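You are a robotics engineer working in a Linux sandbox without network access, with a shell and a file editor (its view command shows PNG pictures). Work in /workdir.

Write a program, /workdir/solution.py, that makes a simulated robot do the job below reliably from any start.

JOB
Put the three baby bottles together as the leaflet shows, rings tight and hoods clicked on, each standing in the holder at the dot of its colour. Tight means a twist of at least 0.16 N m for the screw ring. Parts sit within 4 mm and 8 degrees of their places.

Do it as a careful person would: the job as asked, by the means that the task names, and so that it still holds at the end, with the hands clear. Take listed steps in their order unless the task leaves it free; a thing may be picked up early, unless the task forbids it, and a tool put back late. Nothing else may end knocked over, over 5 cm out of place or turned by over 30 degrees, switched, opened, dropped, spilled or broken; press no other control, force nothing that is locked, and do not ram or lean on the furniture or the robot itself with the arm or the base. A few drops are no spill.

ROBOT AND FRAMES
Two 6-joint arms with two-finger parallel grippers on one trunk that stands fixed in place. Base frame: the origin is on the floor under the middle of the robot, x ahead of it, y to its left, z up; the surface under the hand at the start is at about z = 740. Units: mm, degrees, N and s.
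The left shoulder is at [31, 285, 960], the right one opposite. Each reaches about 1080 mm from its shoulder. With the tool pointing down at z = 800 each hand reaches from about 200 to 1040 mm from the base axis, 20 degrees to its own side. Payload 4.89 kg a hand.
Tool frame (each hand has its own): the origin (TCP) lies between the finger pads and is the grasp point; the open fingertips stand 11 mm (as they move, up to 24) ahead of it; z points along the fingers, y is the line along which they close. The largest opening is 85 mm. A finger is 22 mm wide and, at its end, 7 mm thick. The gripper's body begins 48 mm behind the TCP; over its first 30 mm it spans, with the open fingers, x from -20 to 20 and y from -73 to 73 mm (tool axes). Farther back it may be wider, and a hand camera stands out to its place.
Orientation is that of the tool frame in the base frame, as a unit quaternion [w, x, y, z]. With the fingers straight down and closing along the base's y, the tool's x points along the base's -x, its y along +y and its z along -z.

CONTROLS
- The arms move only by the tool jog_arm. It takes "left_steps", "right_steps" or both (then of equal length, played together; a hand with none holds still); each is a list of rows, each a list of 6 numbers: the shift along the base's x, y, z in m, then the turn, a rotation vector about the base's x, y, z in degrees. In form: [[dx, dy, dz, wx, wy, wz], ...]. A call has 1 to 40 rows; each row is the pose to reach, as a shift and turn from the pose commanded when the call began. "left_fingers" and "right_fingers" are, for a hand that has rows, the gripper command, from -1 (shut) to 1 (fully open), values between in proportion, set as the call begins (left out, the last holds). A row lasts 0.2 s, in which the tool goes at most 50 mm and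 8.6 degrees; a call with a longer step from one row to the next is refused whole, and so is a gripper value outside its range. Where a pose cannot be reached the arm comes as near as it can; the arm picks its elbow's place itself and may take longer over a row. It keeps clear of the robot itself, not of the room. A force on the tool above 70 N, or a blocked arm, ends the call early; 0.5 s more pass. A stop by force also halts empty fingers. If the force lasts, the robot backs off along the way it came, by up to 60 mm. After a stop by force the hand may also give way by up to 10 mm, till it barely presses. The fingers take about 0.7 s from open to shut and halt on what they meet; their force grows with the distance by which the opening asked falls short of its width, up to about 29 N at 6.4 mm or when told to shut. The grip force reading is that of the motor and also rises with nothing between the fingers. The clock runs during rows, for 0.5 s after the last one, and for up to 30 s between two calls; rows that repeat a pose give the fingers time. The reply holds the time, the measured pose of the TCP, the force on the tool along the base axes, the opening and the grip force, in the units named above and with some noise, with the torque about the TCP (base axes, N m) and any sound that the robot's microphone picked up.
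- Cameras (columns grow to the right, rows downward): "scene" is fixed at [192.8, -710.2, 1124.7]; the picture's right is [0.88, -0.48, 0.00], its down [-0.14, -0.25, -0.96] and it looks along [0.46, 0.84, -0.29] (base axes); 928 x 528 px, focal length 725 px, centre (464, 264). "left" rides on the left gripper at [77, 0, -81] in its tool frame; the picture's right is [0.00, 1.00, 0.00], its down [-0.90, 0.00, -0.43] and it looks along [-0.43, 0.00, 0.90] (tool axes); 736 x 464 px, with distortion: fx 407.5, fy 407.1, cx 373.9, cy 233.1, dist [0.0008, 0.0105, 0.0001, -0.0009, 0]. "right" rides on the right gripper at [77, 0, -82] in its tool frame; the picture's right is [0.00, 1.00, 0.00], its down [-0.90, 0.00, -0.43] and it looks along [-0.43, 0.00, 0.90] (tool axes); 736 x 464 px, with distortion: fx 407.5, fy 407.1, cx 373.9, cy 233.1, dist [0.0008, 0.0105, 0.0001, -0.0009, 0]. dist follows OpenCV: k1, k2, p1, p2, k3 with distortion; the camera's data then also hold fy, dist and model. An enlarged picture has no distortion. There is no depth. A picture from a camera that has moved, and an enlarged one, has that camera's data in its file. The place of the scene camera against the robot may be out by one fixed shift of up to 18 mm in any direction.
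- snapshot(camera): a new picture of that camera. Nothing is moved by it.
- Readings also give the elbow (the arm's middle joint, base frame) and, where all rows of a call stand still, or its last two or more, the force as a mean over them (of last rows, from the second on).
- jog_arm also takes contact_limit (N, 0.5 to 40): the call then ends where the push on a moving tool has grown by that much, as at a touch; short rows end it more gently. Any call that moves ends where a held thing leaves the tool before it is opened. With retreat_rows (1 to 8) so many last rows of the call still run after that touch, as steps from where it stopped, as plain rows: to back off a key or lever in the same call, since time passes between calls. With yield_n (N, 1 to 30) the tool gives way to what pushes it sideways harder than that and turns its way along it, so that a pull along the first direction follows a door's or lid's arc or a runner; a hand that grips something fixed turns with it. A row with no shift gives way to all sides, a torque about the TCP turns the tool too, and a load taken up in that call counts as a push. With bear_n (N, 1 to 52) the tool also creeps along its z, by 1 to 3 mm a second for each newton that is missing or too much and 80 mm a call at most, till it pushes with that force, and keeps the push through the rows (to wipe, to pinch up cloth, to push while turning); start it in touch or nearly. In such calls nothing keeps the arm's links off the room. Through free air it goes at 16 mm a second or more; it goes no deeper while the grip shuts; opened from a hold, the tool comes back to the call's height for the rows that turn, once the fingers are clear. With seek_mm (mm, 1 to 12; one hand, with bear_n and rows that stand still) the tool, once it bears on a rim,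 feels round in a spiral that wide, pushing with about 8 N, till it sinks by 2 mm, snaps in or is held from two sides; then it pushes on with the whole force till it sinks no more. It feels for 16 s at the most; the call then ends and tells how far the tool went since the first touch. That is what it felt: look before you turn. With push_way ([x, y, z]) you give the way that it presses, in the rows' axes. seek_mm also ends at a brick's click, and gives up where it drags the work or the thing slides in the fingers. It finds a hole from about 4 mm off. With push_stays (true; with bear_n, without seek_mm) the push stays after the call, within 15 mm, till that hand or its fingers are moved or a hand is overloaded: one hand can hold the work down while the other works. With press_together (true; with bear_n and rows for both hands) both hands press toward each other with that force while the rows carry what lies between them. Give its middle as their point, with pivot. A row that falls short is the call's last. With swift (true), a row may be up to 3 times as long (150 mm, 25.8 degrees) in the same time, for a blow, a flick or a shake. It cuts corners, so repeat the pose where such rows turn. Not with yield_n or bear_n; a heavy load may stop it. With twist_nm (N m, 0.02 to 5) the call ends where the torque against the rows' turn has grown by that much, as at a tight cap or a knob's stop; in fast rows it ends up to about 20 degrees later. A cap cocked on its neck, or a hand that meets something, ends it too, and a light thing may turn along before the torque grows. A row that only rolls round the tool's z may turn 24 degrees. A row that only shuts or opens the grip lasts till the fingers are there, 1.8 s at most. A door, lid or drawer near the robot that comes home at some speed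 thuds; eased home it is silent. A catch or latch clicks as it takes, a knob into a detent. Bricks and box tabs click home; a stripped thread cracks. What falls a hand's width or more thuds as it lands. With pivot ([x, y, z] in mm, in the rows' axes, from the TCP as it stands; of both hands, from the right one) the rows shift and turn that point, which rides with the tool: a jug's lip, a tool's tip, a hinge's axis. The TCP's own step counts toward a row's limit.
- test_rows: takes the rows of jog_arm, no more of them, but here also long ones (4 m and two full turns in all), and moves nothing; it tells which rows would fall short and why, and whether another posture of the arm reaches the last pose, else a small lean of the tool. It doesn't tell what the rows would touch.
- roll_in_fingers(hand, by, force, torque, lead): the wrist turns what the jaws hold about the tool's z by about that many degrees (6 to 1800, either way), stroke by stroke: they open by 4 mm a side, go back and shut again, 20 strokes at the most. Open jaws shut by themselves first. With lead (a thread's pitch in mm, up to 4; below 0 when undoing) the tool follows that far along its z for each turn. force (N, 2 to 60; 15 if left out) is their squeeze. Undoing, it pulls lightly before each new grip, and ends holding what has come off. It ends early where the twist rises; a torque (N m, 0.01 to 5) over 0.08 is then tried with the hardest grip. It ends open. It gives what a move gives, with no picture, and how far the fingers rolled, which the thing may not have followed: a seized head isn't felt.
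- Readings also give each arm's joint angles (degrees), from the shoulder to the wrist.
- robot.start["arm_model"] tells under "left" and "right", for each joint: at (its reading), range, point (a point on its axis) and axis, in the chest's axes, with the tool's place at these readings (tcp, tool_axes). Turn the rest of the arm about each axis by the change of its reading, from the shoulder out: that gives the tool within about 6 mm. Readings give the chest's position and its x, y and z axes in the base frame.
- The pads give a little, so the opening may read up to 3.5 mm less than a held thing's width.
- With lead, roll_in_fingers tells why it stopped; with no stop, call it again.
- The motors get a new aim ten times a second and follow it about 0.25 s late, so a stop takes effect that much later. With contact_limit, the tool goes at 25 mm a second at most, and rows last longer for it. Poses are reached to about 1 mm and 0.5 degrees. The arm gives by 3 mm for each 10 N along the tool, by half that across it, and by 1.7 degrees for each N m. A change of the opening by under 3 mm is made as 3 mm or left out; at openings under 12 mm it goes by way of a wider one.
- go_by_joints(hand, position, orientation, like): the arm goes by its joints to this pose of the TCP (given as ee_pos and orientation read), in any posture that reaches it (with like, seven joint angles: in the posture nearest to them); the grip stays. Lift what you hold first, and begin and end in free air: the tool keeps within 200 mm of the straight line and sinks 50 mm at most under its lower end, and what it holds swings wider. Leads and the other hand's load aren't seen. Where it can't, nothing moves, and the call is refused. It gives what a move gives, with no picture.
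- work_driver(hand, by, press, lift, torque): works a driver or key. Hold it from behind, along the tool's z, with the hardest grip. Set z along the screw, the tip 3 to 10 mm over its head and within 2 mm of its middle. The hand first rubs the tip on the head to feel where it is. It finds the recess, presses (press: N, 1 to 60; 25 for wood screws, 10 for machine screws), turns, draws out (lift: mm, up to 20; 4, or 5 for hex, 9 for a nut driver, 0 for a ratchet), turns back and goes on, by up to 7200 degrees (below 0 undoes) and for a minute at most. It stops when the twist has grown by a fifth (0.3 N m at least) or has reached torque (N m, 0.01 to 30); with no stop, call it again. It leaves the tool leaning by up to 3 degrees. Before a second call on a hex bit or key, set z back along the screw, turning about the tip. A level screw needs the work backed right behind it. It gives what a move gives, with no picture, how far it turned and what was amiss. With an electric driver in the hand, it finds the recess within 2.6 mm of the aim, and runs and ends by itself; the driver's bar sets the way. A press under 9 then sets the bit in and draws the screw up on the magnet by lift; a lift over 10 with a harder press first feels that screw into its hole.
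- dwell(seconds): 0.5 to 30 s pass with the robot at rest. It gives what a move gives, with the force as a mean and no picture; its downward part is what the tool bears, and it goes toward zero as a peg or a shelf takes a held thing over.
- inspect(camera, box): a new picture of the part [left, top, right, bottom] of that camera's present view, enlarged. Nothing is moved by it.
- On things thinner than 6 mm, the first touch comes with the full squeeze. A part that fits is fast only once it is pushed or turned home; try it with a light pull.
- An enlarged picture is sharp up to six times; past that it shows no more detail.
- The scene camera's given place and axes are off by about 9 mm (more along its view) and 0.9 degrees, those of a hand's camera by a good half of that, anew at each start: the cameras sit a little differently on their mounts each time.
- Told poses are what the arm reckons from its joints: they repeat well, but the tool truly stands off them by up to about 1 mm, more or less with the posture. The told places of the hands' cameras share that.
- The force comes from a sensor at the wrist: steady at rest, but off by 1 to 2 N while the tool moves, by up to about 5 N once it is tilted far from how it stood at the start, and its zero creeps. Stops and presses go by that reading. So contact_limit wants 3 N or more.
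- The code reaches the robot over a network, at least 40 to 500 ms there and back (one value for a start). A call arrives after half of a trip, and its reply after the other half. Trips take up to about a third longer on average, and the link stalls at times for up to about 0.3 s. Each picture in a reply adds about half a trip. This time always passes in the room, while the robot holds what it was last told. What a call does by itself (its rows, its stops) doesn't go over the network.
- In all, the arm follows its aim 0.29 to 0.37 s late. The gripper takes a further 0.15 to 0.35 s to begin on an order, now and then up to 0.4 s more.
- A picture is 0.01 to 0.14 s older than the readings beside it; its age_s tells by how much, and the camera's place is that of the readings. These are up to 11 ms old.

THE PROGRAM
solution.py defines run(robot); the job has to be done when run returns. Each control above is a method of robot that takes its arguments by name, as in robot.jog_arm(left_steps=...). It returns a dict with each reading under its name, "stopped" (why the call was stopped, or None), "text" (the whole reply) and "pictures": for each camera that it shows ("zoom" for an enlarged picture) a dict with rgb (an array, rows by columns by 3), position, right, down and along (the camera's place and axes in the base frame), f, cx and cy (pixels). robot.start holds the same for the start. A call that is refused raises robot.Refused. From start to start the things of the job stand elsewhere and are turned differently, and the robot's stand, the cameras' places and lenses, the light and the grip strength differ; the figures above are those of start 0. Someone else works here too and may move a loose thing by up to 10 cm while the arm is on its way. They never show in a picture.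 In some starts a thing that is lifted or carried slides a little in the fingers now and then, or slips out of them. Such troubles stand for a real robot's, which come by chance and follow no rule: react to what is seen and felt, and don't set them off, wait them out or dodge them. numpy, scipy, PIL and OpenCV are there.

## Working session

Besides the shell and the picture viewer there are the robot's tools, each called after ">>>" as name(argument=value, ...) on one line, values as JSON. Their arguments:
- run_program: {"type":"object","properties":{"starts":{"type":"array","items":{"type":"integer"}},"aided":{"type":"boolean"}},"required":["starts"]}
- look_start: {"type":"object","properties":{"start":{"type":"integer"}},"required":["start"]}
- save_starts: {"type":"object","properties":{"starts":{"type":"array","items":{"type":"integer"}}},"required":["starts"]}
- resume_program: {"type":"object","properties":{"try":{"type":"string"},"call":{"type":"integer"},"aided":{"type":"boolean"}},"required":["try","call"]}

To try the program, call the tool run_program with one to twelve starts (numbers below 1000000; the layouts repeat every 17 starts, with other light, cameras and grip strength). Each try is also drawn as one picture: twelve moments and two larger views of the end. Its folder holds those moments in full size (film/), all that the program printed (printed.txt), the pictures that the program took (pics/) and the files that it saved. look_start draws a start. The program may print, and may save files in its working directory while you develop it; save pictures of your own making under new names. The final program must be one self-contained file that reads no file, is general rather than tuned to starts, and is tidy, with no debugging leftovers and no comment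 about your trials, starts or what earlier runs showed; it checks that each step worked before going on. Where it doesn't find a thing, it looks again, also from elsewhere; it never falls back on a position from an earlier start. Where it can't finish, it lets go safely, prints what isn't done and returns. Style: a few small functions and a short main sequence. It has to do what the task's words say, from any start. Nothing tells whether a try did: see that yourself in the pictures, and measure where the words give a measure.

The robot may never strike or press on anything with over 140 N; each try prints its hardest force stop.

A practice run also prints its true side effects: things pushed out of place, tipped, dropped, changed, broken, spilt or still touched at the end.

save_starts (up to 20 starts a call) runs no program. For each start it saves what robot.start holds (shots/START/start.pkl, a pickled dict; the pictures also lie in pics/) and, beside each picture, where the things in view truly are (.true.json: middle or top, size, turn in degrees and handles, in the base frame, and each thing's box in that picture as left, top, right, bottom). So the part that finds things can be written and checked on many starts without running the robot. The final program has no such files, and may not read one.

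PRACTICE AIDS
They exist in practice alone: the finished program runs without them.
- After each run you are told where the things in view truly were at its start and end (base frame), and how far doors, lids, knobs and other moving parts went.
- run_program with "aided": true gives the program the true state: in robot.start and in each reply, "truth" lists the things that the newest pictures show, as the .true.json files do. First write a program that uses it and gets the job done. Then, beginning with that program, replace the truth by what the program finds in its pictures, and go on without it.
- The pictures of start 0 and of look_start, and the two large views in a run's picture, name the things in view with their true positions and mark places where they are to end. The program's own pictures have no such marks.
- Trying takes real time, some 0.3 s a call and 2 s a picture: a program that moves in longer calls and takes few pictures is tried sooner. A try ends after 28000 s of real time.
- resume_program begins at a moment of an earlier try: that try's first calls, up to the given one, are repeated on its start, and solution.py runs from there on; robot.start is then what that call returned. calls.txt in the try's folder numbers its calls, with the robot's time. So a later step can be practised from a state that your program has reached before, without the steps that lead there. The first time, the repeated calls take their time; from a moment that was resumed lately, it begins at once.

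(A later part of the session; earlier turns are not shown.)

```bash
cd /workdir; cat dev/t_util.py dev/t_runs.py dev/mont.py
```

```text
import sys,time; sys.path.insert(0,'/workdir/dev')
import glob
for f in sorted(glob.glob('/workdir/dev/p[0-9]_*.py')): exec(compile(open(f).read(),f,'exec'))
import data
np.set_printoptions(precision=2, suppress=True, linewidth=200)
KIND={'baby bottle':'bottle','vent insert':'vent','bottle teat':'teat','screw ring':'ring','bottle hood':'hood'}
def draw(img,view,part,col=(0,255,0),scale=1,off=(0,0)):
    P,N,o=contour(part,view.position)
    for (u,v),oo in zip(view.project(P),o):
        cv2.circle(img,(int(((u-off[0]+.5)*scale-.5)*16),int(((v-off[1]+.5)*scale-.5)*16)),16,col if oo else (255,0,0),-1,cv2.LINE_AA,4)
def crop(view,part,size=300,k=1.35,others=()):
    u,v=view.project(part.middle); r=part.size*k*view.focal[0]/((part.middle-view.position)@view.axes[2])
    s=size/2/r
    rgb=np.ascontiguousarray(view.told['rgb'][:,:,::-1])
    if 'dist' in view.told: rgb=cv2.undistort(rgb,np.vstack([np.c_[np.diag(view.focal),view.centre],[0,0,1]]),np.array(view.told['dist'],float))
    M=np.array([[s,0,-(u-r)*s+.5*s-.5],[0,s,-(v-r)*s+.5*s-.5]])
    im=cv2.warpAffine(rgb,M,(size,size),flags=cv2.INTER_CUBIC)
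    for p in others: draw(im,view,p,(0,0,255),s,(u-r,v-r))
    draw(im,view,part,(0,255,0),s,(u-r,v-r)); return im
def label(im,t): cv2.putText(im,t,(3,13),0,.42,(0,0,0),3); cv2.putText(im,t,(3,13),0,.42,(255,255,255),1); return im
def sheet(tiles,cols,f='/workdir/tmp/a.jpg'):
    tiles=list(tiles)
    while len(tiles)%cols: tiles.append(tiles[0]*0)
    cv2.imwrite(f,np.vstack([np.hstack(tiles[i:i+cols]) for i in range(0,len(tiles),cols)]),[1,90])
def filepic(f):
    import json
    c=json.load(open(f[:-3]+'json')); c={k:(np.array(v) if isinstance(v,list) else v) for k,v in c.items()}
    c['rgb']=cv2.imread(f)[:,:,::-1].copy(); return c
exec(open('/workdir/dev/t_util.py').read())
import re,os
CAMAX=np.array([[0,1,0],[-.9026,0,-.4305],[-.4305,0,.9026]])
def runpics(run):
    calls=[int(l.split()[0]) for l in open(f'/workdir/runs/{run}/calls.txt') if 'inspect' in l or 'snapshot' in l]
    fs=sorted([f for f in glob.glob(f'/workdir/runs/{run}/pics/*.png') if not os.path.basename(f).startswith('000')],key=lambda f:int(os.path.basename(f).split('_')[0]))
    return dict(zip(calls,fs))
def mounts(run):
    t=open(f'/workdir/runs/{run}/printed.txt').read()
    m=re.findall(r'mount (\w+) (\[.*?\]) white (\[.*?\])',t)
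    if m: return {h:(np.array(eval(a)),np.array(eval(b))/100) for h,a,b in m}
    m=re.findall(r'mount \[(.*?)\] white \[(.*?)\]',t)
    return {h:(np.array(a.split(),float),np.array(b.split(),float)/100) for h,(a,b) in zip(('right','left'),m)}
def runview(run,call,hand):
    pic=filepic(runpics(run)[call]); R=np.array([pic['right'],pic['down'],pic['along']]).T@CAMAX
    return View(pic,Pose(pic['position']-R@CAMERA,R),*mounts(run)[hand])
import sys,cv2,numpy as np
out,cols,w=sys.argv[1],int(sys.argv[2]),int(sys.argv[3])
ims=[]
for f in sys.argv[4:]:
    i=cv2.imread(f); i=cv2.resize(i,(w,int(w*0.63)),interpolation=cv2.INTER_AREA)
    cv2.putText(i,f.split('/')[-1][:-4],(5,20),0,.6,(0,0,255),2); ims.append(i)
while len(ims)%cols: ims.append(ims[0]*0)
cv2.imwrite(out,np.vstack([np.hstack(ims[i:i+cols]) for i in range(0,len(ims),cols)]),[cv2.IMWRITE_JPEG_QUALITY,88])
```

```bash
cd /workdir && python3 - <<'E'
import cv2,glob,numpy as np
fs=[]
for r,ns in (('103',(389,415,425,461,469)),('104',(413,420)),('113',(350,357))):
    for n in ns: fs+=sorted(glob.glob(f'runs/017_start{r}/fit_{n:04d}_*'))
ims=[cv2.imread(f) for f in fs]
while len(ims)%5: ims.append(ims[0]*0)
cv2.imwrite('tmp/a.jpg',np.vstack([np.hstack(ims[i:i+5]) for i in range(0,len(ims),5)]))
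E
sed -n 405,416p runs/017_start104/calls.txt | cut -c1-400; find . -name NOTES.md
```

```text
405 726.7 s jog_arm
406 728.0 s jog_arm
407 728.1 s snapshot
408 730.1 s jog_arm
409 734.0 s jog_arm
410 736.4 s jog_arm
411 738.1 s jog_arm
412 739.5 s jog_arm
413 739.7 s inspect
414 741.6 s jog_arm
415 746.5 s jog_arm
416 747.7 s jog_arm
./NOTES.md
```

View /workdir/tmp/a.jpg

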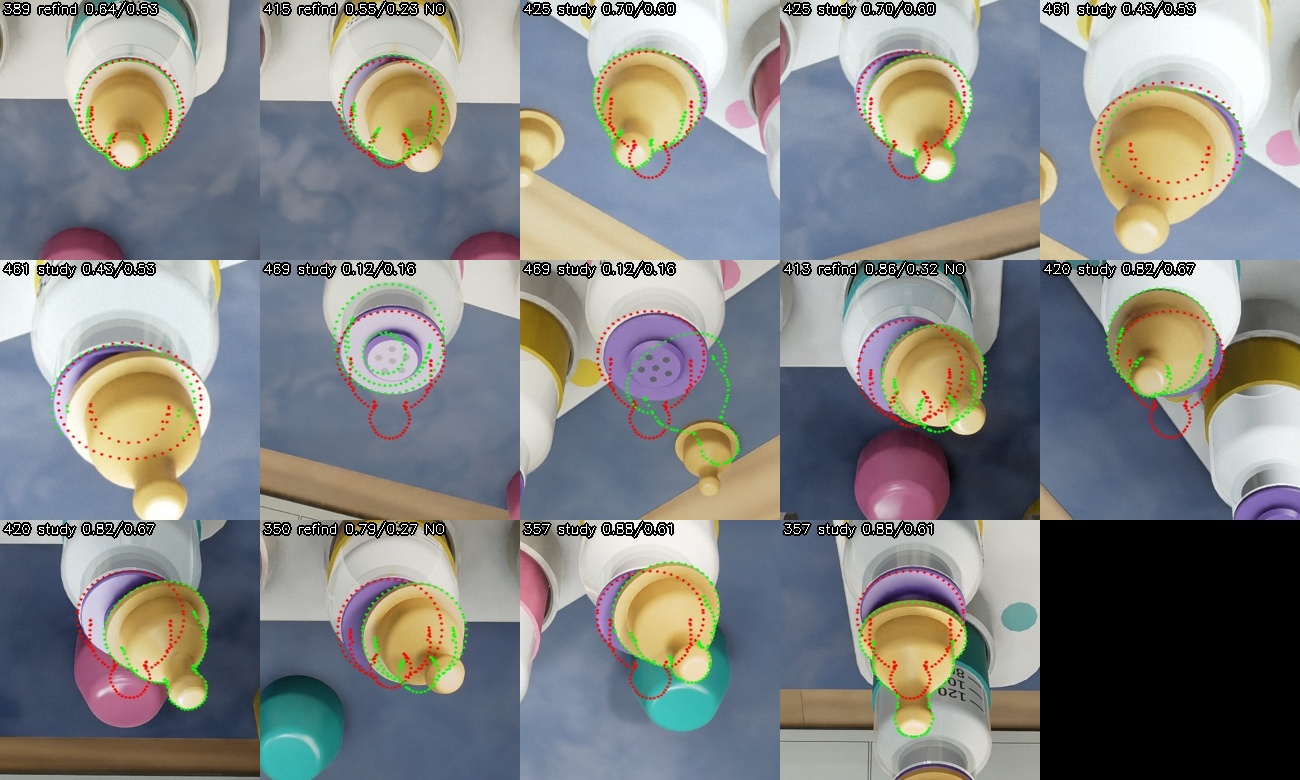

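```bash
cd /workdir; python3 dev/t_sum.py 015_start0 015_start3 015_start5 015_start8 014_start8 013_start8 | grep -E "teat|==" | cut -c1-260; grep -n -i "teat" tmp/dev_015/p[456]*.py | cut -c1-200
```

```text
== 015_start0
 314 teat teal     T-0.9 
   ## The teal bottle, at its teat: the right arm was stopped in row 2 (right hand): the held thing left the tool; the commanded pose is now the measured on 
 365 teat teal     T-0.5 
   ## The teal bottle, at its teat: the right arm was stopped in row 1 (right hand): the held thing left the tool; the commanded pose is now the measured on 
 438 teat teal     T0.5 
   ## The teal bottle, at its teat: the fingers missed the teat; looking again. 
 486 teat teal     T0.2 T-0.3 
   ## The teal bottle, at its teat: the teat is not where it was; looking again. 
 548 teat teal     T0.1 T15.8 
   ## The teal bottle, at its teat: something is in the way of the teat; looking again. T15.1 T15.0 T14.9 T18.7 T18.4 
 651 teat teal     T0.0 T0.0 T0.6 T2.3 
 704 teat yellow   T0.2 T0.2 T0.6 T1.8 
 757 teat pink     T0.5 T-0.5 T0.0 T-1.1 T0.2 T-0.6 T-0.1 T-0.6 T0.4 T-0.5 
   ## The pink bottle, at its teat: the teat would not stand; looking again. 
 916 teat pink     T-0.3 T0.0 T0.4 T-0.2 T-0.1 T-0.8 T-0.4 T0.0 T-0.5 T0.2 
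   ## The pink bottle, at its teat: the teat would not stand; looking again. 
1076 teat pink     T-0.4 T0.1 T0.1 T0.3 T0.2 T1.0 T-0.3 T0.5 T-0.3 T-1.2 
   ## The pink bottle, at its teat: the teat would not stand; looking again. 
1236 teat pink     T-0.1 T-0.3 T-0.7 T0.2 T-0.1 T-0.1 T0.5 T-0.6 T0.6 T1.0 
   ## The pink bottle, at its teat: the teat would not stand; looking again. 
1396 teat pink     T0.2 T0.6 T0.1 T-0.4 T-0.4 T0.3 T-0.1 T-0.6 T0.1 T-0.5 
   ## The pink bottle, at its teat: the teat would not stand; looking again. 
1556 teat pink     T0.1 T0.9 T0.4 T0.7 T0.2 T0.0 T0.6 T-0.6 T-0.4 T-0.7 
   ## The pink bottle, at its teat: the teat would not stand; looking again. 
1716 teat pink     T0.4 T-0.8 T0.4 T0.8 T0.0 T-0.7 T-0.7 T-0.2 T0.4 T-0.6 
   ## The pink bottle, at its teat: the teat would not stand; looking again. 
1876 teat pink     T-0.3 T-1.0 T0.3 T-0.7 T-0.7 T-0.6 T0.1 T1.1 T-0.3 T-0.9 
   ## The pink bottle, at its teat: the teat would not stand; looking again. 
2036 teat pink     T0.2 T-1.1 T0.7 T-0.6 T-0.4 T-0.6 T-0.2 T0.5 T0.1 T0.7 
   ## The pink bottle, at its teat: the teat would not stand; looking again. 
   ## Not done: teat (pink), ring (yellow), ring (pink), hood (yellow), hood (pink) 
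== 015_start3
 405 teat teal     T-0.5 T2.6 
 432 teat yellow   T0.2 
   ## The yellow bottle, at its teat: the right arm was stopped in row 4 (right hand): the held thing left the tool; the commanded pose is now the measured  
 501 teat yellow   T-0.5 
   ## The yellow bottle, at its teat: the right arm was stopped in row 2 (right hand): the held thing left the tool; the commanded pose is now the measured  
 569 teat yellow   T0.3 T2.0 
 596 teat pink     T0.9 
   ## The pink bottle, at its teat: the left arm was stopped in row 3 (left hand): the held thing left the tool; the commanded pose is now the measured one; T0.4 
 661 teat pink     T-0.4 T-0.7 
== 015_start5
 430 teat teal     T0.7 
   ## The teal bottle, at its teat: the left arm was stopped in row 4 (left hand): the held thing left the tool; the commanded pose is now the measured one; 
 478 teat teal     T-0.2 T2.5 
 503 teat yellow   T0.4 T-0.3 
   ## The yellow bottle, at its teat: no way to take the teat and stand it up; looking again. 
 600 teat yellow   T-0.2 T0.8 T0.1 T24.8 T25.0 T24.8 T24.5 T24.9 T-0.8 
   ## The yellow bottle, at its teat: the teat is not where it was; looking again. 
1016 teat pink     
   ## The pink bottle, at its teat: the teat has moved; looking again. 
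1083 teat pink     
   ## The pink bottle, at its teat: the teat has moved; looking again. 
1150 teat pink     
   ## The pink bottle, at its teat: no way to take the teat and stand it up; looking again. 
1213 teat pink     
   ## The pink bottle, at its teat: no way to take the teat and stand it up; looking again. 
1276 teat pink     
   ## The pink bottle, at its teat: no way to take the teat and stand it up; looking again. 
1339 teat pink     
   ## The pink bottle, at its teat: no way to take the teat and stand it up; looking again. 
1402 teat pink     
   ## The pink bottle, at its teat: no way to take the teat and stand it up; looking again. 
1465 teat pink     
   ## The pink bottle, at its teat: no way to take the teat and stand it up; looking again. 
1528 teat pink     
   ## The pink bottle, at its teat: no way to take the teat and stand it up; looking again. 
   ## Not done: vent (yellow), teat (yellow), teat (pink), ring (yellow), ring (pink), hood (yellow), hood (pink) 
== 015_start8
 235 teat teal     T-0.0 T1.4 
 266 teat yellow   T-0.6 T1.4 
 293 teat pink     T0.2 T-0.5 T0.3 T1.3 
== 014_start8
 239 teat teal     T0.3 T1.9 
 270 teat yellow   T0.2 T0.2 
 301 teat pink     T0.1 T-0.0 T-0.0 T0.3 
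== 013_start8
tmp/dev_015/p4_plan.py:125:TOP_GRIPS = {"bottle": Grip(74, 12, 0, 49), "vent": Grip(15, 4.5, 0, 34), "teat": Grip(8, 4, 0, 25),
tmp/dev_015/p4_plan.py:127:SIDE_GRIPS = {"bottle": [(72, 12, 49), (38, 12, 52), (108, 5, 33)], "vent": [(15, 4, 34)], "teat": [(9.5, 3, 25)],
tmp/dev_015/p6_job.py:138:TEAT_SQUEEZE, TWIST, PATIENCE = 22, 0.22, 9
tmp/dev_015/p6_job.py:154:    arm.fingers(TEAT_SQUEEZE if part.kind == "teat" else 0)
tmp/dev_015/p6_job.py:201:    beyond = 0.7 if target.kind == "teat" else 4
tmp/dev_015/p6_job.py:251:        if arm.approach(goal, -UP, near=48, beyond=0.5 if kind == "teat" else 3, touch=4.5) < 3.2:
tmp/dev_015/p6_job.py:392:        if arm.held and arm.reading("finger_gap") > TEAT_SQUEEZE + 0.7:
```

```bash
cd /workdir && awk '/do_step  bottle yellow/{p=1} p{print; n++} n>62{exit}' runs/017_start108/printed.txt | cut -c1-250 | grep -v "plan_move"; grep -n "H\[" runs/017_start108/printed.txt | cut -c1-120 | head -30; grep -n "holder" runs/017_start108/printed.txt | tail -5 | cut -c1-200
```

```text
 130  206.6  do_step  bottle yellow
 130  206.6   examine  <yellow bottle [782.5 422.2 752. ] t3 s0.87 [err [-0.4  1.   2. ] true tilt 0]>
 138  224.8      study <yellow bottle [780.3 421.6 750.7] t1 s0.84 [err [-0.3  1.3  0.7] true tilt 0]> snug 0.59
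 138  224.8   = examine <yellow bottle [779.7 421.3 750. ] t0 s0.84 [err [-0.3  1.3  0. ] true tilt 0]> 
 138  224.8   take  <yellow bottle [779.7 421.3 750. ] t0 s0.84 [err [-0.3  1.3  0. ] true tilt 0]> <left h74 lean0 op66 m12 tilt0>
 141  228.8      seen <yellow bottle [780.2 421.3 750. ] t0 s0.91 [err [0.2 1.3 0. ] true tilt 0]> snug 0.53 shift [0.5 0.  0. ] 
 144  236.8      approach left [780.2 421.3 833.5] short None off [0.5 0.1 0. ] F [ 0.  -0.2 -0.1]
 145  238.7      fingers left 0 -> 47.9 42.7 F [-0.4 -0.2  0.2]
 147  241.7   = take left 
 151  247.0       H[635.8  91.3 756. ] 0.20
 151  247.0   lower_onto left <yellow bottle [635.8  91.3 756. ] t0 s0.00 [err [  0.8 -85.7   0. ] true tilt 0]>
 152  249.3      * stopped in row 7 (left hand): the held thing left the tool; the commanded pose is now the measured one [] [636.6  91.5 887.9] F [-0.3 -0.8 -0.6]
 152  249.3    !! lower_onto the left arm was stopped in row 7 (left hand): the held thing left the tool; the commanded pose is now the measured one
 152  249.3   !! do_step the left arm was stopped in row 7 (left hand): the held thing left the tool; the commanded pose is now the measured one
The yellow bottle, at its bottle: the left arm was stopped in row 7 (left hand): the held thing left the tool; the commanded pose is now the measured one; looking again.
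 152  249.3  clear_hands 
 157  258.9  survey 
 185  292.4  H[636.6 106.  756. ] 0.09 [[625.0, 104.0, 767.0]] leaflet [836.  88. 740.]
 185  292.4      <vent [539.1 117.2 751.8] t4 s1.00 [err [-0.3  0.8  1.8] true tilt 0]>
 185  292.4      <teal hood [ 621.3 -111.7  750.7] t2 s1.00 [err [0.4 1.3 1.2] true tilt 0]>
 185  292.4      <vent [715.6 392.1 750.7] t26 s0.98 [err [-1.2  0.7 -0.3] true tilt 0]>
 185  292.4      <pink hood [758.3 122.5 751.2] t5 s1.00 [err [0.8 1.5 1.6] true tilt 0]>
 185  292.4      <yellow hood [782.6 289.7 750.6] t8 s0.97 [err [0.5 0.4 0.9] true tilt 0]>
 185  292.4      <teal ring [644.2 289.8 751.8] t5 s0.96 [err [-0.6  0.5  1.8] true tilt 0]>
 185  292.4      <pink ring [626.5 361.8 751. ] t7 s0.89 [err [-0.8  0.6  0.9] true tilt 0]>
 185  292.4      <pink bottle [ 784.9 -145.   752. ] t2 s0.84 [err [-0.1  1.6  1.9] true tilt 0]>
 185  292.4      <teat [ 810.6 -215.9  745.4] t24 s0.83 [err [ 1.   1.3 -1.2] true tilt 20]>
 185  292.4      <yellow ring [ 630.3 -198.4  750.5] t35 s0.81 [err [-0.9  0.4 -1.2] true tilt 0]>
 185  292.4      <teat [489.1 -80.2 749.4] t11 s0.75 [err [ 9.1 -1.6  3.1] true tilt 34]>
 185  292.4      <teat [497.6 214.7 750.8] t2 s0.73 [err [0.1 0.6 0.8] true tilt 0]>
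 185  292.4      <vent [620.4 455.3 749.7] t59 s0.62 [err [-0.1  3.7 -0.2] true tilt 74]>
 185  292.4      <yellow bottle [631.6 104.7 753.1] t3 s0.51 [err [-0.4  0.7 -3. ] true tilt 0]>
 185  292.4  built {'teal': ['bottle'], 'yellow': [], 'pink': []}
 185  292.4  do_step  bottle yellow
 185  292.4   examine  <yellow bottle [631.6 104.7 753.1] t3 s0.51 [err [-0.4  0.7 -3. ] true tilt 0]>
 191  315.4      study <yellow bottle [633.1 106.  756.4] t1 s0.58 [err [-0.9  1.4  0.4] true tilt 0]> snug 0.37
 191  315.4   = examine <yellow bottle [633.1 106.  756.4] t1 s0.58 [err [-0.9  1.4  0.4] true tilt 0]> cpu 5.6
 191  315.4   !! do_step no way to take the yellow bottle and stand it up
The yellow bottle, at its bottle: no way to take the yellow bottle and stand it up; looking again.
 191  315.4  clear_hands 
 193  351.2  survey 
 219  381.9  H[636.5 105.8 756. ] 0.09 [[625.0, 104.0, 767.0]] leaflet [836.  88. 740.]
 219  381.9      <vent [539.  117.4 751.3] t3 s1.00 [err [-0.4  0.8  1.3] true tilt 0]>
 219  381.9      <vent [713.3 389.3 751.5] t3 s1.00 [err [-1.1  1.4  1.5] true tilt 0]>
 219  381.9      <teal hood [ 621.3 -112.   750.6] t2 s1.00 [err [0.4 1.3 1.1] true tilt 0]>
 219  381.9      <pink hood [760.  121.9 751.1] t4 s1.00 [err [0.6 1.4 1.6] true tilt 0]>
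2:  23   32.0     mount right [2.2, 1.3, -2.59, -0.51, 0.1, 0.68] white [1.39, -1.29] 18 H[636.5  91.2 756. ] -0.10
4:  43   61.8     mount left [4.32, 1.86, -3.52, 0.48, 0.26, -0.1] white [-0.49, -2.01] 18 H[636.  91. 756.] 0.15
6:  71   97.8  H[637.6  91.3 756. ] -0.05 [[626.0, 90.0, 767.0]] leaflet [836.  88. 740.]
24:  86  133.1     mount left [3.96, 1.81, -3.93, 0.47, 0.34, -0.1] white [-0.59, -2.24] 28 H[636.  91. 756.] 0.14
26: 104  158.9     mount right [1.86, 0.65, -3.02, -0.6, 0.17, 0.62] white [1.4, -1.79] 28 H[636.5  91.2 756. ] -0.06
36: 124  195.4       H[636.3  91.6 756. ] -0.00
50: 151  247.0       H[635.8  91.3 756. ] 0.20
58: 185  292.4  H[636.6 106.  756. ] 0.09 [[625.0, 104.0, 767.0]] leaflet [836.  88. 740.]
99: 219  381.9  H[636.5 105.8 756. ] 0.09 [[625.0, 104.0, 767.0]] leaflet [836.  88. 740.]
140: 253  473.7  H[636.6 106.  756. ] 0.06 [[625.0, 104.0, 767.0]] leaflet [836.  88. 740.]
165: 274  525.4       H[636.1 105.6 756. ] 0.02
181: 305  579.2       H[635.3 105.1 756. ] 0.32
196: 331  624.2       H[635.3 105.1 756. ] 0.28
211: 357  668.2       H[635.3 105.4 756. ] 0.27
240: 411  768.4       H[636.2 105.8 756. ] 0.16
255: 439  818.8       H[635.3 105.1 756. ] 0.32
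295: 519  981.9       H[634.9 108.  756. ] 0.60
335: 599 1147.4       H[635.6 110.7 756. ] 0.57
367: 654 1237.7       H[634.6 110.3 756. ] 0.74
```

```bash
cd /workdir && python3 dev/t_sum.py 017_start{102,105,106,107,109,111,114,115} | grep -E "==|##|REJ|THUD|teat" | cut -c1-250; grep -h "slid\|slip" runs/017_*/printed.txt | cut -c1-200 | head
```

```text
== 017_start102
 364 teat teal     S(t0/0 .85/.60) t(.74/.68 e-0.5,0.4 d0.4) g17.1 v(1/.58 e0.,0.1 d0.4) T4.6 t(.71/.57 e0.1,0.1 d0.0) 
 392 teat yellow   S(t30/32 .96/.47) MOVE t(.63/.54 e-0.,-0.3 d0.4) g17.7 T1.0 S(t0/0 .83/.62) t(.73/.69 e-0.1,-0. d0.5) g17.1 v(1/.58 e-0.6,0.1 d2.2) T3.9 t(.70/.62 e0.,0.1 d0.6) 
 443 teat pink     S(t26/26 .95/.59) MOVE t(1/.54 e-0.1,-0.3 d0.7) g17.7 T1.0 S(t0/0 .92/.62) t(.78/.69 e-1.,-0.4 d0.4) g17.1 v(1/.56 e-0.9,-0.2 d1.3) T4.6 t(.69/.53 e-0.2,0.5 d0.9) 
   ## All three bottles are put together. 
   ##  841 1544.0  END cpu 65
== 017_start105
 338 vent pink     S(t2/0 1/.65) v(1/.78 e0.6,0. d0.3) g33.6 REJb(.76/.47 e1.2,-2.9 d3.2) T5.4 v(1/.85 e0.8,-0.3 d1.1) 
 365 teat teal     S(t0/0 .85/.58) t(.78/.72 e-0.5,-0.1 d1.0) g18.5 v(1/.60 e-0.6,-0.5 d1.1) T4.2 t(.88/.51 e-0.5,-0.6 d0.1) 
 392 teat yellow   S(t0/0 .88/.61) t(.77/.70 e-0.8,0.1 d0.6) g18.5 v(1/.61 e-1.1,-0.1 d1.1) T4.4 t(.88/.55 e-0.8,-0.6 d1.5) 
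 419 teat pink     S(t0/0 .85/.61) t(.73/.72 e0.5,0. d1.7) g17.5 v(1/.61 e0.9,-0.4 d1.0) T4.4 t(.85/.58 e0.1,0.3 d1.2) 
   ## The yellow bottle, at its hood: the yellow hood would not go onto its seat; looking again. T-0.8 
   ## All three bottles are put together. 
   ##  905 1652.5  END cpu 68
== 017_start106
 329 teat teal     S(t0/0 .91/.62) t(.76/.71 e-0.1,1.8 d0.1) g17.7 v(1/.64 e-0.5,0.6 d0.9) T4.0 t(.82/.63 e-1.,2. d0.6) 
 357 teat yellow   S(t0/0 .79/.61) t(.64/.72 e-0.,1.5 d0.2) g17.2 v(1/.69 e-0.6,1.8 d0.7) T4.4 t(.82/.67 e-0.8,1.3 d0.5) 
 384 teat pink     S(t0/0 .70/.65) t(.78/.46 e0.4,-0.1 d1.6) g17.7 v(1/.63 e-0.8,0.5 d1.0) T4.5 t(.81/.62 e-0.5,0.5 d0.7) 
   ## All three bottles are put together. 
   ##  808 1605.5  END cpu 66
== 017_start107
 356 teat teal     S(t0/0 .85/.66) t(.74/.72 e-0.,0.1 d0.4) g18.0 v(1/.62 e-0.7,-0.2 d1.1) T4.4 t(.70/.54 e-0.7,-0.3 d0.1) 
 382 teat yellow   S(t0/0 .89/.66) t(.75/.70 e-1.3,0.3 d0.1) g18.0 v(1/.51 e-1.7,0.3 d2.2) T4.7 t(.72/.52 e-1.3,-0.2 d0.7) 
 410 teat pink     S(t31/33 .98/.54) MOVE t(.98/.61 e-0.5,0.4 d1.5) g17.7 T1.3 S(t0/0 .86/.61) t(.76/.68 e-1.7,-0.3 d0.2) g18.0 v(1/.45 e-2.,-0.5 d1.0) T4.3 t(.70/.50 e-1.6,0.3 d0.9) 
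   ## All three bottles are put together. 
   ##  841 1773.3  END cpu 64
== 017_start109
 320 teat teal     S(t0/0 .82/.70) t(.67/.75 e-0.1,-1.3 d0.5) g17.3 v(1/.47 e0.5,-0.8 d1.1) T4.3 t(.59/.62 e0.7,-1.1 d0.7) 
 346 teat yellow   S(t1/0 .71/.64) t(.55/.63 e0.8,1.6 d0.6) g17.6 v(1/.54 e-0.4,0.8 d1.1) T4.6 t(.60/.56 e0.2,1.2 d1.5) 
 374 teat pink     S(t0/0 .63/.56) t(.55/.58 e0.2,0.8 d0.4) g16.6 v(1/.55 e-0.,0.4 d1.3) T4.2 t(.65/.28 e0.3,-5. d0.7) 
 400 ring teal     S(t1/0 .99/.73) r(.99/.75 e0.6,-1.4 d0.6) t(.73/.59 e0.6,-1.4 d1.4) T0.2 REJr(.95/.63 e0.,-0.7 d2.6) S(t0/0 .86/.55) b(.99/.84 e1.4,0.8 d1.7) g51.5 r(.99/.53 e0.3,-0.5 d1.4) r r r r r r82/0.28 r2/0.32 
 562 ring pink     S(t0/0 .95/.66) r(.98/.68 e0.,-0.8 d0.5) REJt(.77/.33 e6.1,-6.1 d5.1) T27.3 T27.1 T10.3 T9.1 T9.9 T10.0 T10.1 T10.7 T8.3 T9.4 T9.2 T9.2 T9.4 
   ## The pink bottle, at its ring: the pink ring would not go onto its seat; looking again. T-0.3 
   ## All three bottles are put together. 
   ##  863 1573.4  END cpu 72
== 017_start111
 324 teat teal     S(t0/0 .91/.69) t(.77/.72 e-0.1,-0.4 d0.6) g18.0 v(1/.61 e0.1,-0.6 d0.4) T4.2 t(.89/.63 e0.7,-0.1 d0.8) 
 350 teat yellow   S(t0/0 .93/.63) t(.75/.71 e-0.5,-0.3 d0.2) g18.0 v(1/.64 e-0.8,-0.6 d0.8) T4.3 t(.78/.64 e0.3,-0.2 d1.1) 
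 378 teat pink     S(t24/24 .90/.64) MOVE t(1/.56 e-0.5,-0.6 d0.6) g17.1 T0.6 S(t0/0 .94/.67) t(.97/.61 e0.3,-0.8 d0.3) g18.0 v(1/.61 e-0.4,0.1 d0.4) T4.3 t(.80/.59 e-0.,0.2 d0.3) 
   ## The yellow bottle, at its hood: the left fingers met something on their way; looking again. 
   ## All three bottles are put together. 
   ##  822 1436.5  END cpu 69
== 017_start114
 353 teat teal     S(t0/0 .81/.66) t(.82/.57 e-0.6,-1.4 d0.9) g17.9 v(1/.57 e-0.3,-0.6 d0.8) T4.5 t(.79/.58 e0.2,-1.3 d0.5) 
 385 teat yellow   S(t0/0 .90/.65) t(.81/.71 e0.7,-0.3 d0.7) g17.9 v(1/.63 e1.4,-1. d1.1) T4.5 t(.70/.66 e1.,-0.8 d0.6) 
 412 teat pink     S(t0/0 .87/.74) t(.74/.73 e0.5,-0.9 d0.4) g17.6 v(1/.60 e1.2,-0.5 d0.6) T4.3 t(.74/.60 e1.7,-1.1 d0.6) 
   ## The yellow bottle, at its ring: the fingers missed the yellow ring; looking again. 
   ## The yellow bottle, at its ring: the fingers missed the yellow ring; looking again. 
   ## All three bottles are put together. 
   ##  916 1716.6  END cpu 82
== 017_start115
 301 teat teal     S(t0/0 .89/.73) t(.77/.77 e-0.4,0.4 d0.1) g17.1 v(1/.61 e0.6,-0.2 d1.4) T4.6 t(.80/.63 e0.4,0.2 d1.1) 
 327 teat yellow   S(t0/0 .87/.71) t(.79/.75 e0.1,-0.3 d0.8) g18.0 v(1/.64 e0.3,-0.4 d1.3) T4.5 t(.79/.69 e0.9,-0.3 d0.6) 
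 358 teat pink     S(t20/20 .83/.61) MOVE t(.71/.73 e-0.2,-0.1 d0.4) g18.0 T0.8 S(t0/0 .86/.64) t(.75/.74 e0.4,-0.5 d0.7) g18.0 v(1/.63 e1.2,-0. d0.4) T5.0 t(.72/.65 e0.6,-0.6 d0.6) 
   ## All three bottles are put together. 
   ##  778 1627.5  END cpu 64
```

```bash
cd /workdir && python3 dev/t_sum.py 017_start{105,109,111,114} | grep -E "==|##|hood|ring" | cut -c1-420; grep -n -B14 "fingers missed the yellow ring; look" runs/017_start114/printed.txt | cut -c1-220;  grep -n -B12 "met something on their way; look" runs/017_start111/printed.txt | cut -c1-220
```

```text
== 017_start105
 449 ring teal     S(t0/0 .98/.68) r(.92/.76 e0.8,0.4 d0.4) t(.91/.30 e1.2,0.2 d1.0) T3.8 r(.99/.51 e0.4,-0.1 d0.9) b(.98/.66 e-0.4,0.4 d1.4) g52.1 r(.94/.63 e-0.4,-0.5 d2.0) r r r r r r82/0.26 r5/0.37 
 527 ring yellow   S(t0/0 .90/.66) r(.85/.78 e0.1,0.4 d0.6) t(.92/.43 e-0.7,-0.1 d1.3) T-0.5 r(.99/.54 e-0.7,0.4 d1.8) b(1/.86 e-0.5,-0. d0.9) g51.6 r(.72/.54 e0.4,-0.1 d0.8) r r r r r r84/0.21 r3/0.28 
 605 ring pink     S(t1/0 .92/.61) r(.85/.66 e0.8,0.7 d0.3) t(.77/.38 e0.9,0.5 d0.7) T-0.6 r(.86/.54 e0.7,0.1 d1.3) b(.88/.77 e-0.9,1.7 d1.4) g51.1 r(.99/.60 e0.8,0.2 d1.6) r r r r r r81/0.24 r2/0.26 
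 690 hood teal     S(t0/0 1/.82) h(1/.93 e-0.5,0.3 d0.6) g46.1 r(.94/.45 e-0.5,-1. d1.5) T-0.5 h(.95/.57 e-0.8,-0.1 d0.4) g0.0 T-1.1 SNAP 
 727 hood yellow   S(t0/0 .93/.68) h(.92/.63 e-0.1,0.3 d0.4) g45.6 r(.97/.53 e0.5,1.1 d0.4) T5.5 T6.1 T6.2 T5.9 T5.4 T5.5 T6.0 T7.6 T7.3 T7.3 T5.7 T6.0 T6.7 
   ## The yellow bottle, at its hood: the yellow hood would not go onto its seat; looking again. T-0.8 
 827 hood yellow   S(t0/0 .92/.68) h(.92/.69 e0.8,-0.1 d0.3) g45.6 r(.99/.55 e0.9,1. d0.3) T-0.9 h(.94/.56 e0.3,0.2 d1.0) g0.0 T-1.1 SNAP 
 861 hood pink     S(t0/0 .98/.79) h(.99/.86 e0.4,-0.3 d0.1) g45.1 r(.96/.51 e1.,0.1 d2.0) T5.8 T7.1 T-0.7 h(.97/.70 e0.4,-0.6 d0.6) g0.0 T-1.0 SNAP 
   ## All three bottles are put together. 
   ##  905 1652.5  END cpu 68
== 017_start109
 400 ring teal     S(t1/0 .99/.73) r(.99/.75 e0.6,-1.4 d0.6) t(.73/.59 e0.6,-1.4 d1.4) T0.2 REJr(.95/.63 e0.,-0.7 d2.6) S(t0/0 .86/.55) b(.99/.84 e1.4,0.8 d1.7) g51.5 r(.99/.53 e0.3,-0.5 d1.4) r r r r r r82/0.28 r2/0.32 
 487 ring yellow   S(t1/0 .95/.72) r(.92/.78 e0.2,1.3 d0.9) t(.76/.51 e1.2,0.6 d0.1) T-0.2 r(.66/.52 e-0.1,1.3 d1.7) b(.95/.60 e0.3,0.7 d1.1) g49.9 r(.95/.50 e-0.4,-0.3 d0.7) r r r r r r82/0.27 r2/0.29 
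 562 ring pink     S(t0/0 .95/.66) r(.98/.68 e0.,-0.8 d0.5) REJt(.77/.33 e6.1,-6.1 d5.1) T27.3 T27.1 T10.3 T9.1 T9.9 T10.0 T10.1 T10.7 T8.3 T9.4 T9.2 T9.2 T9.4 
   ## The pink bottle, at its ring: the pink ring would not go onto its seat; looking again. T-0.3 
 663 ring pink     S(t1/0 .98/.63) r(.99/.67 e0.3,-0.9 d0.5) t(.78/.58 e-0.1,-0.7 d1.3) T-0.4 r(.95/.58 e0.,-1. d1.1) b(.95/.74 e-0.3,0.6 d3.2) g51.8 r(.99/.55 e-1.,-0.5 d1.6) r r r r r r82/0.29 r2/0.29 
 739 hood teal     S(t0/0 1/.92) h(1/.89 e-0.8,-0.6 d2.2) g44.8 r(.96/.51 e-0.1,-1.1 d1.3) T-0.7 h(.90/.72 e0.7,-0.3 d0.9) g0.0 T-1.2 SNAP 
 779 hood yellow   S(t0/0 .85/.79) h(.94/.59 e-0.5,-0.6 d0.5) g45.4 r(.91/.47 e-0.1,-0.7 d0.4) T5.5 T6.4 T5.8 T5.4 T-0.7 h(.90/.67 e-0.3,-0.7 d0.2) g0.0 T-1.2 SNAP 
 826 hood pink     S(t0/0 .99/.88) h(1/.88 e-0.4,-0.6 d0.2) g45.4 r(.96/.59 e-0.9,-0.8 d1.2) T-0.5 h(.90/.70 e0.3,-0.7 d0.2) g0.0 T-1.0 SNAP 
   ## All three bottles are put together. 
   ##  863 1573.4  END cpu 72
== 017_start111
 432 ring teal     S(t0/0 .99/.65) r(.98/.67 e0.7,0.2 d0.5) t(.86/.50 e0.5,-0.3 d0.7) T-0.1 r(.99/.65 e-0.2,-0.3 d2.1) b(.96/.87 e0.1,-0.3 d1.5) g50.8 r(.99/.57 e-0.3,-0.3 d1.6) r r r r r r82/0.23 r3/0.24 
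 509 ring yellow   S(t1/0 .98/.73) r(.89/.75 e-0.4,-0.5 d0.4) t(.84/.54 e0.9,0. d1.4) T-0.3 r(.94/.48 e-0.7,-0.5 d1.6) b(.97/.76 e-0.3,-0.6 d1.4) g51.9 r(.99/.61 e0.4,-0.7 d1.6) r r r r r r82/0.14 r2/0.31 r1/0.29 
 588 ring pink     S(t0/0 .92/.61) r(.97/.66 e0.1,0.2 d0.3) t(.83/.53 e0.4,0.1 d0.2) T-0.3 r(1/.57 e0.3,0.4 d0.3) b(.99/.85 e0.3,0.4 d0.2) g50.8 r(.99/.58 e-0.,-0.1 d0.6) r r r r r r81/0.25 r2/0.28 
 667 hood teal     S(t1/0 1/.81) h(1/.92 e-0.1,-0.4 d0.4) g46.1 r(.91/.54 e-0.2,-0.1 d1.4) T-0.3 h(.97/.72 e-0.4,-0. d0.2) g0.0 T-1.5 SNAP 
 707 hood yellow   S(t1/0 .97/.79) h(.94/.70 e-0.5,-0.2 d0.3) T26.2 
   ## The yellow bottle, at its hood: the left fingers met something on their way; looking again. 
 751 hood yellow   S(t1/0 .90/.74) h(.96/.76 e-0.2,-0.2 d0.1) g45.5 r(.93/.62 e0.8,-0.2 d1.4) T-0.4 h(.86/.57 e-0.4,-0.1 d1.2) g0.0 T-1.8 SNAP 
 785 hood pink     S(t0/0 1/.79) h(.97/.84 e-0.6,0.2 d0.2) g45.5 r(.96/.58 e-0.4,-0.4 d0.3) T-0.7 h(.91/.68 e0.1,-0.4 d0.4) g0.0 T-1.4 SNAP 
   ## All three bottles are put together. 
   ##  822 1436.5  END cpu 69
== 017_start114
 438 ring teal     S(t0/0 1/.71) r(.98/.72 e0.6,-0.9 d0.8) t(.75/.42 e0.7,-1.4 d0.7) T-0.6 r(.99/.60 e-0.7,-1. d1.5) b(.98/.88 e0.4,-0.3 d0.9) g50.3 r(1/.55 e-0.4,-1. d1.4) r r r r r r83/0.27 r2/0.29 
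 517 ring yellow   S(t24/23 .95/.73) MOVE r(1/.64 e-0.3,-0.5 d0.2) 
   ## The yellow bottle, at its ring: the fingers missed the yellow ring; looking again. 
 568 ring yellow   S(t22/22 .95/.74) MOVE r(.95/.56 e0.3,-0.8 d0.2) 
   ## The yellow bottle, at its ring: the fingers missed the yellow ring; looking again. 
 617 ring yellow   S(t21/20 .92/.76) MOVE r(.95/.61 e0.3,-0.8 d0.3) T0.8 S(t0/0 .87/.68) r(.72/.73 e0.8,-0.3 d0.4) t(.77/.57 e1.7,-0.6 d1.4) T-0.4 r(.62/.56 e0.7,-0. d0.6) b(.97/.63 e-0.1,0.2 d0.3) g51.9 r(.94/.58 e0.1,-0.4 d0.2) r r r r r r83/0.29 r2/0.23 
 717 ring pink     S(t1/0 .97/.63) r(.99/.64 e-0.1,-0.5 d0.4) t(.77/.49 e0.5,-1.4 d0.8) T-0.2 r(1/.58 e-1.,-0.4 d1.1) b(.98/.83 e-0.9,-0.2 d0.7) g51.5 r(.97/.56 e0.4,-0.9 d1.3) r r r r r r81/0.24 r2/0.28 
 796 hood teal     S(t1/0 1/.80) h(1/.94 e-0.2,-0.4 d0.8) g45.2 r(.87/.50 e-0.8,-0.7 d1.4) T-0.8 h(.90/.78 e0.1,-1.3 d1.0) g0.0 T-0.9 SNAP 
 838 hood yellow   S(t1/0 .94/.73) h(.97/.73 e-0.3,-1.5 d0.3) g45.6 r(.75/.57 e0.6,-0.7 d1.8) T5.6 T4.7 T1.9 h(.91/.51 e-0.6,-1.3 d1.3) g0.0 T-0.6 SNAP 
 879 hood pink     S(t1/0 .97/.83) h(.95/.85 e-0.4,-1.3 d0.3) g44.9 r(.97/.57 e-1.,-1.3 d0.8) T-0.8 h(.96/.70 e-0.9,-1.2 d0.1) g0.0 T-0.7 SNAP 
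   ## All three bottles are put together. 
   ##  916 1716.6  END cpu 82
245- 509  954.3      * stopped in row 3 (left hand): the torque grew by the amount asked; the commanded pose is now the measured one [] [681.4 223.7 879.4] F [-0.3  0.6  0.1]
246- 510  955.7   = stroke_ring (1.60 0.29) 
247- 517  967.5  do_step  ring yellow
248- 517  967.5   examine  <yellow ring [ 690.2 -212.9  750.4] t26 s1.00 [err [0.5 0.2 0.5] true tilt 23]>
249- 525  981.9      study <yellow ring [ 689.8 -213.6  750.1] t24 s0.95 [err [-0.2 -0.3  0.4] true tilt 23]> snug 0.73
250- 525  981.9   = examine <yellow ring [ 689.8 -213.6  750.1] t24 s0.95 [err [-0.2 -0.3  0.4] true tilt 23]> 
251- 525  981.9   plan_move  <yellow ring [ 689.8 -213.6  750.1] t24 s0.95 [err [-0.2 -0.3  0.4] true tilt 23]> 
252- 525  981.9   = plan_move (<right h9 lean-20 op68 m8 tilt4> <right h9 lean-20 op68 m5 tilt20> <yellow ring [803.6  -6.9 750. ] t0 s0.00 [err [113.6 210.1   1. ] true tilt 23]>) 
253- 525  981.9   take  <yellow ring [ 689.8 -213.6  750.1] t24 s0.95 [err [-0.2 -0.3  0.4] true tilt 23]> <right h9 lean-20 op68 m8 tilt4>
254- 529  993.3      seen <yellow ring [ 689.7 -213.8  750.1] t24 s1.00 [err [-0.3 -0.5  0.4] true tilt 23]> snug 0.64 shift [-0.1 -0.2  0. ] 
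255- 532  999.9      approach right [ 689.7 -218.8  776.4] short None off [-0.4  0.2 -0.2] F [0.4 0.  0.2]
256- 533 1002.2      fingers right 0 -> 42.9 31.6 F [ 0.8 -1.6 10.9]
257- 533 1002.2    !! take the fingers missed the yellow ring
258- 533 1002.2   !! do_step the fingers missed the yellow ring
259:The yellow bottle, at its ring: the fingers missed the yellow ring; looking again.
--
267- 568 1049.7      <yellow ring [ 690.  -215.6  749.7] t23 s0.97 [err [ 0.2 -1.1  0.9] true tilt 22]>
268- 568 1049.7  built {'teal': ['bottle', 'vent', 'teat', 'ring'], 'yellow': ['bottle', 'vent', 'teat'], 'pink': ['bottle', 'vent', 'teat']}
269- 568 1049.7  do_step  ring yellow
270- 568 1049.7   examine  <yellow ring [ 690.  -215.6  749.7] t23 s0.97 [err [ 0.2 -1.1  0.9] true tilt 22]>
271- 576 1065.8      study <yellow ring [ 690.  -215.4  749.8] t22 s0.95 [err [ 0.1 -0.9  1.1] true tilt 22]> snug 0.74
272- 576 1065.8   = examine <yellow ring [ 690.  -215.4  749.8] t22 s0.95 [err [ 0.1 -0.9  1.1] true tilt 22]> 
273- 576 1065.8   plan_move  <yellow ring [ 690.  -215.4  749.8] t22 s0.95 [err [ 0.1 -0.9  1.1] true tilt 22]> 
274- 576 1065.8   = plan_move (<right h9 lean20 op68 m8 tilt2> <right h9 lean20 op68 m5 tilt20> <yellow ring [585.4 -73.1 750. ] t0 s0.00 [err [-104.6  144.9    2. ] true tilt 22]>) 
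275- 576 1065.8   take  <yellow ring [ 690.  -215.4  749.8] t22 s0.95 [err [ 0.1 -0.9  1.1] true tilt 22]> <right h9 lean20 op68 m8 tilt2>
276- 579 1071.7      seen <yellow ring [ 690.2 -215.4  749.8] t22 s0.95 [err [ 0.3 -0.8  1.1] true tilt 22]> snug 0.56 shift [0.2 0.  0. ] 
277- 582 1078.4      approach right [ 690.3 -219.6  776.2] short None off [ 0.4 -0.4  0.1] F [-0.3 -0.4  0.2]
278- 583 1080.7      fingers right 0 -> 42.9 31.9 F [-2.  -1.2  9.3]
279- 583 1080.7    !! take the fingers missed the yellow ring
280- 583 1080.7   !! do_step the fingers missed the yellow ring
281:The yellow bottle, at its ring: the fingers missed the yellow ring; looking again.
342- 703 1253.1      approach left [635.8 232.  936. ] short -1.54 off [-0.   0.1 -1.5] F [-0.3  0.   1.7]
343- 704 1255.4      *  ['heard: snap'] [636.8 232.1 932.5] F [-1.8  0.7 28.5]
344- 707 1259.4  do_step  hood yellow
345- 707 1259.4   examine  <yellow hood [744.4 342.9 752.4] t6 s0.99 [err [-1.6 -1.1  2.8] true tilt 0]>
346- 714 1270.4      study <yellow hood [744.9 345.8 750. ] t1 s0.97 [err [-0.3 -0.4  0.5] true tilt 0]> snug 0.79
347- 714 1270.4   = examine <yellow hood [744.7 345.6 750. ] t0 s0.97 [err [-0.3 -0.4  0.5] true tilt 0]> 
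348- 714 1270.4   take  <yellow hood [744.7 345.6 750. ] t0 s0.97 [err [-0.3 -0.4  0.5] true tilt 0]> <left h11 lean0 op68 m12 tilt0>
349- 717 1276.7      seen <yellow hood [744.5 345.8 750. ] t0 s0.94 [err [-0.5 -0.2  0.5] true tilt 0]> snug 0.70 shift [-0.3  0.1  0. ] 
350- 720 1282.0      * stopped in row 9 (left hand): the force on the tool changed by as much as was asked; the commanded pose now li [] [744.7 345.4 802.3] F [-0.7 -0.5  2. ]
351- 720 1282.0      approach left [744.5 345.8 776.1] short 26.20 off [ 0.2 -0.4 26.2] F [-0.7 -0.5  2. ]
352- 720 1282.0    !! take the left fingers met something on their way
353- 720 1282.0   !! do_step the left fingers met something on their way
354:The yellow bottle, at its hood: the left fingers met something on their way; looking again.
```

```bash
cd /workdir && cp solution.py tmp/solution_017.py && rm -rf tmp/dev_017 && cp -r dev tmp/dev_017 && cat dev/build.sh dev/ed.py && cat > tmp/exp_head.py <<'E'
import numpy as np
def jog(robot, hand, rows, **k):
    r = robot.jog_arm(**{hand+"_steps": [[x/1000,y/1000,z/1000,0,0,0] for x,y,z in rows]}, **{(hand+"_fingers" if a=="gap" else a): (v/42.5-1 if a=="gap" else v) for a,v in k.items()})
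    print(k, (r["stopped"] or "")[:70], r[hand+"_ee_pos"], "F", r[hand+"_ft_force"], "gap", r[hand+"_finger_gap"], r[hand+"_finger_force"], [l for l in r["text"].splitlines() if l.startswith("heard")])
    return r
def truth(robot, hand, name, near):
    r = robot.snapshot(camera="scene")
    T = r["truth"]["things"] if isinstance(r["truth"], dict) else r["truth"]
    print("   ", [(t["name"], t["centre"], t["tilt"]) for t in T if name in t["name"] and np.hypot(t["centre"][0]-near[0], t["centre"][1]-near[1]) < 40])
E
cat tmp/exp_head.py > solution.py; cat >> solution.py <<'E'
def run(robot):
    h = "left"; p = robot.start[h+"_ee_pos"]; print(p)
    truth(robot, h, "teat", p)
    for gap in (24, 26, 24, 26, 25):
        jog(robot, h, [(0,0,0)], gap=gap); truth(robot, h, "teat", p)
        r = jog(robot, h, [(0,0,-k) for k in range(1,10)], contact_limit=3.5); truth(robot, h, "teat", p)
        jog(robot, h, [(0,0,0)], gap=43); truth(robot, h, "teat", p)
        jog(robot, h, [(0,0,2)]*2); jog(robot, h, [(0,0,0)], gap=0)
        jog(robot, h, [(0,0,6),(0,0,12),(0,0,12)])
        jog(robot, h, [(0,0,-k) for k in range(2,16)], contact_limit=4.5); truth(robot, h, "teat", p)
        print()
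E
```

```text
#!/bin/bash
cd /workdir; cat dev/p[0-9]_*.py > solution.py
[ "$1" = dbg ] && cat dev/dbg.py >> solution.py
python3 -c "import solution" && wc -l solution.py; rm -rf __pycache__
def sub(f,a,b):
    f='/workdir/dev/'+f if '/' not in f else f
    s=open(f).read(); assert s.count(a)==1,(f,a,s.count(a)); open(f,'w').write(s.replace(a,b))
def func(f,name,new):
    """replace top-level def/class `name` (or method 'Class.name') by new text"""
    import re
    f='/workdir/dev/'+f; s=open(f).read()
    if '.' in name:
        c,n=name.split('.'); i0=s.index('class '+c); m=re.compile(r'^    def %s\(.*?(?=^    (def|@)|^\S|\Z)'%n,re.S|re.M).search(s,i0)
    else: m=re.search(r'^(def|class) %s\b.*?(?=^[^\s)]|\Z)'%name,s,re.S|re.M)
    old=m.group(0); tail=old[len(old.rstrip('\n')):]
    open(f,'w').write(s[:m.start()]+(new.strip('\n')+tail if new.strip() else '')+s[m.end():])
```

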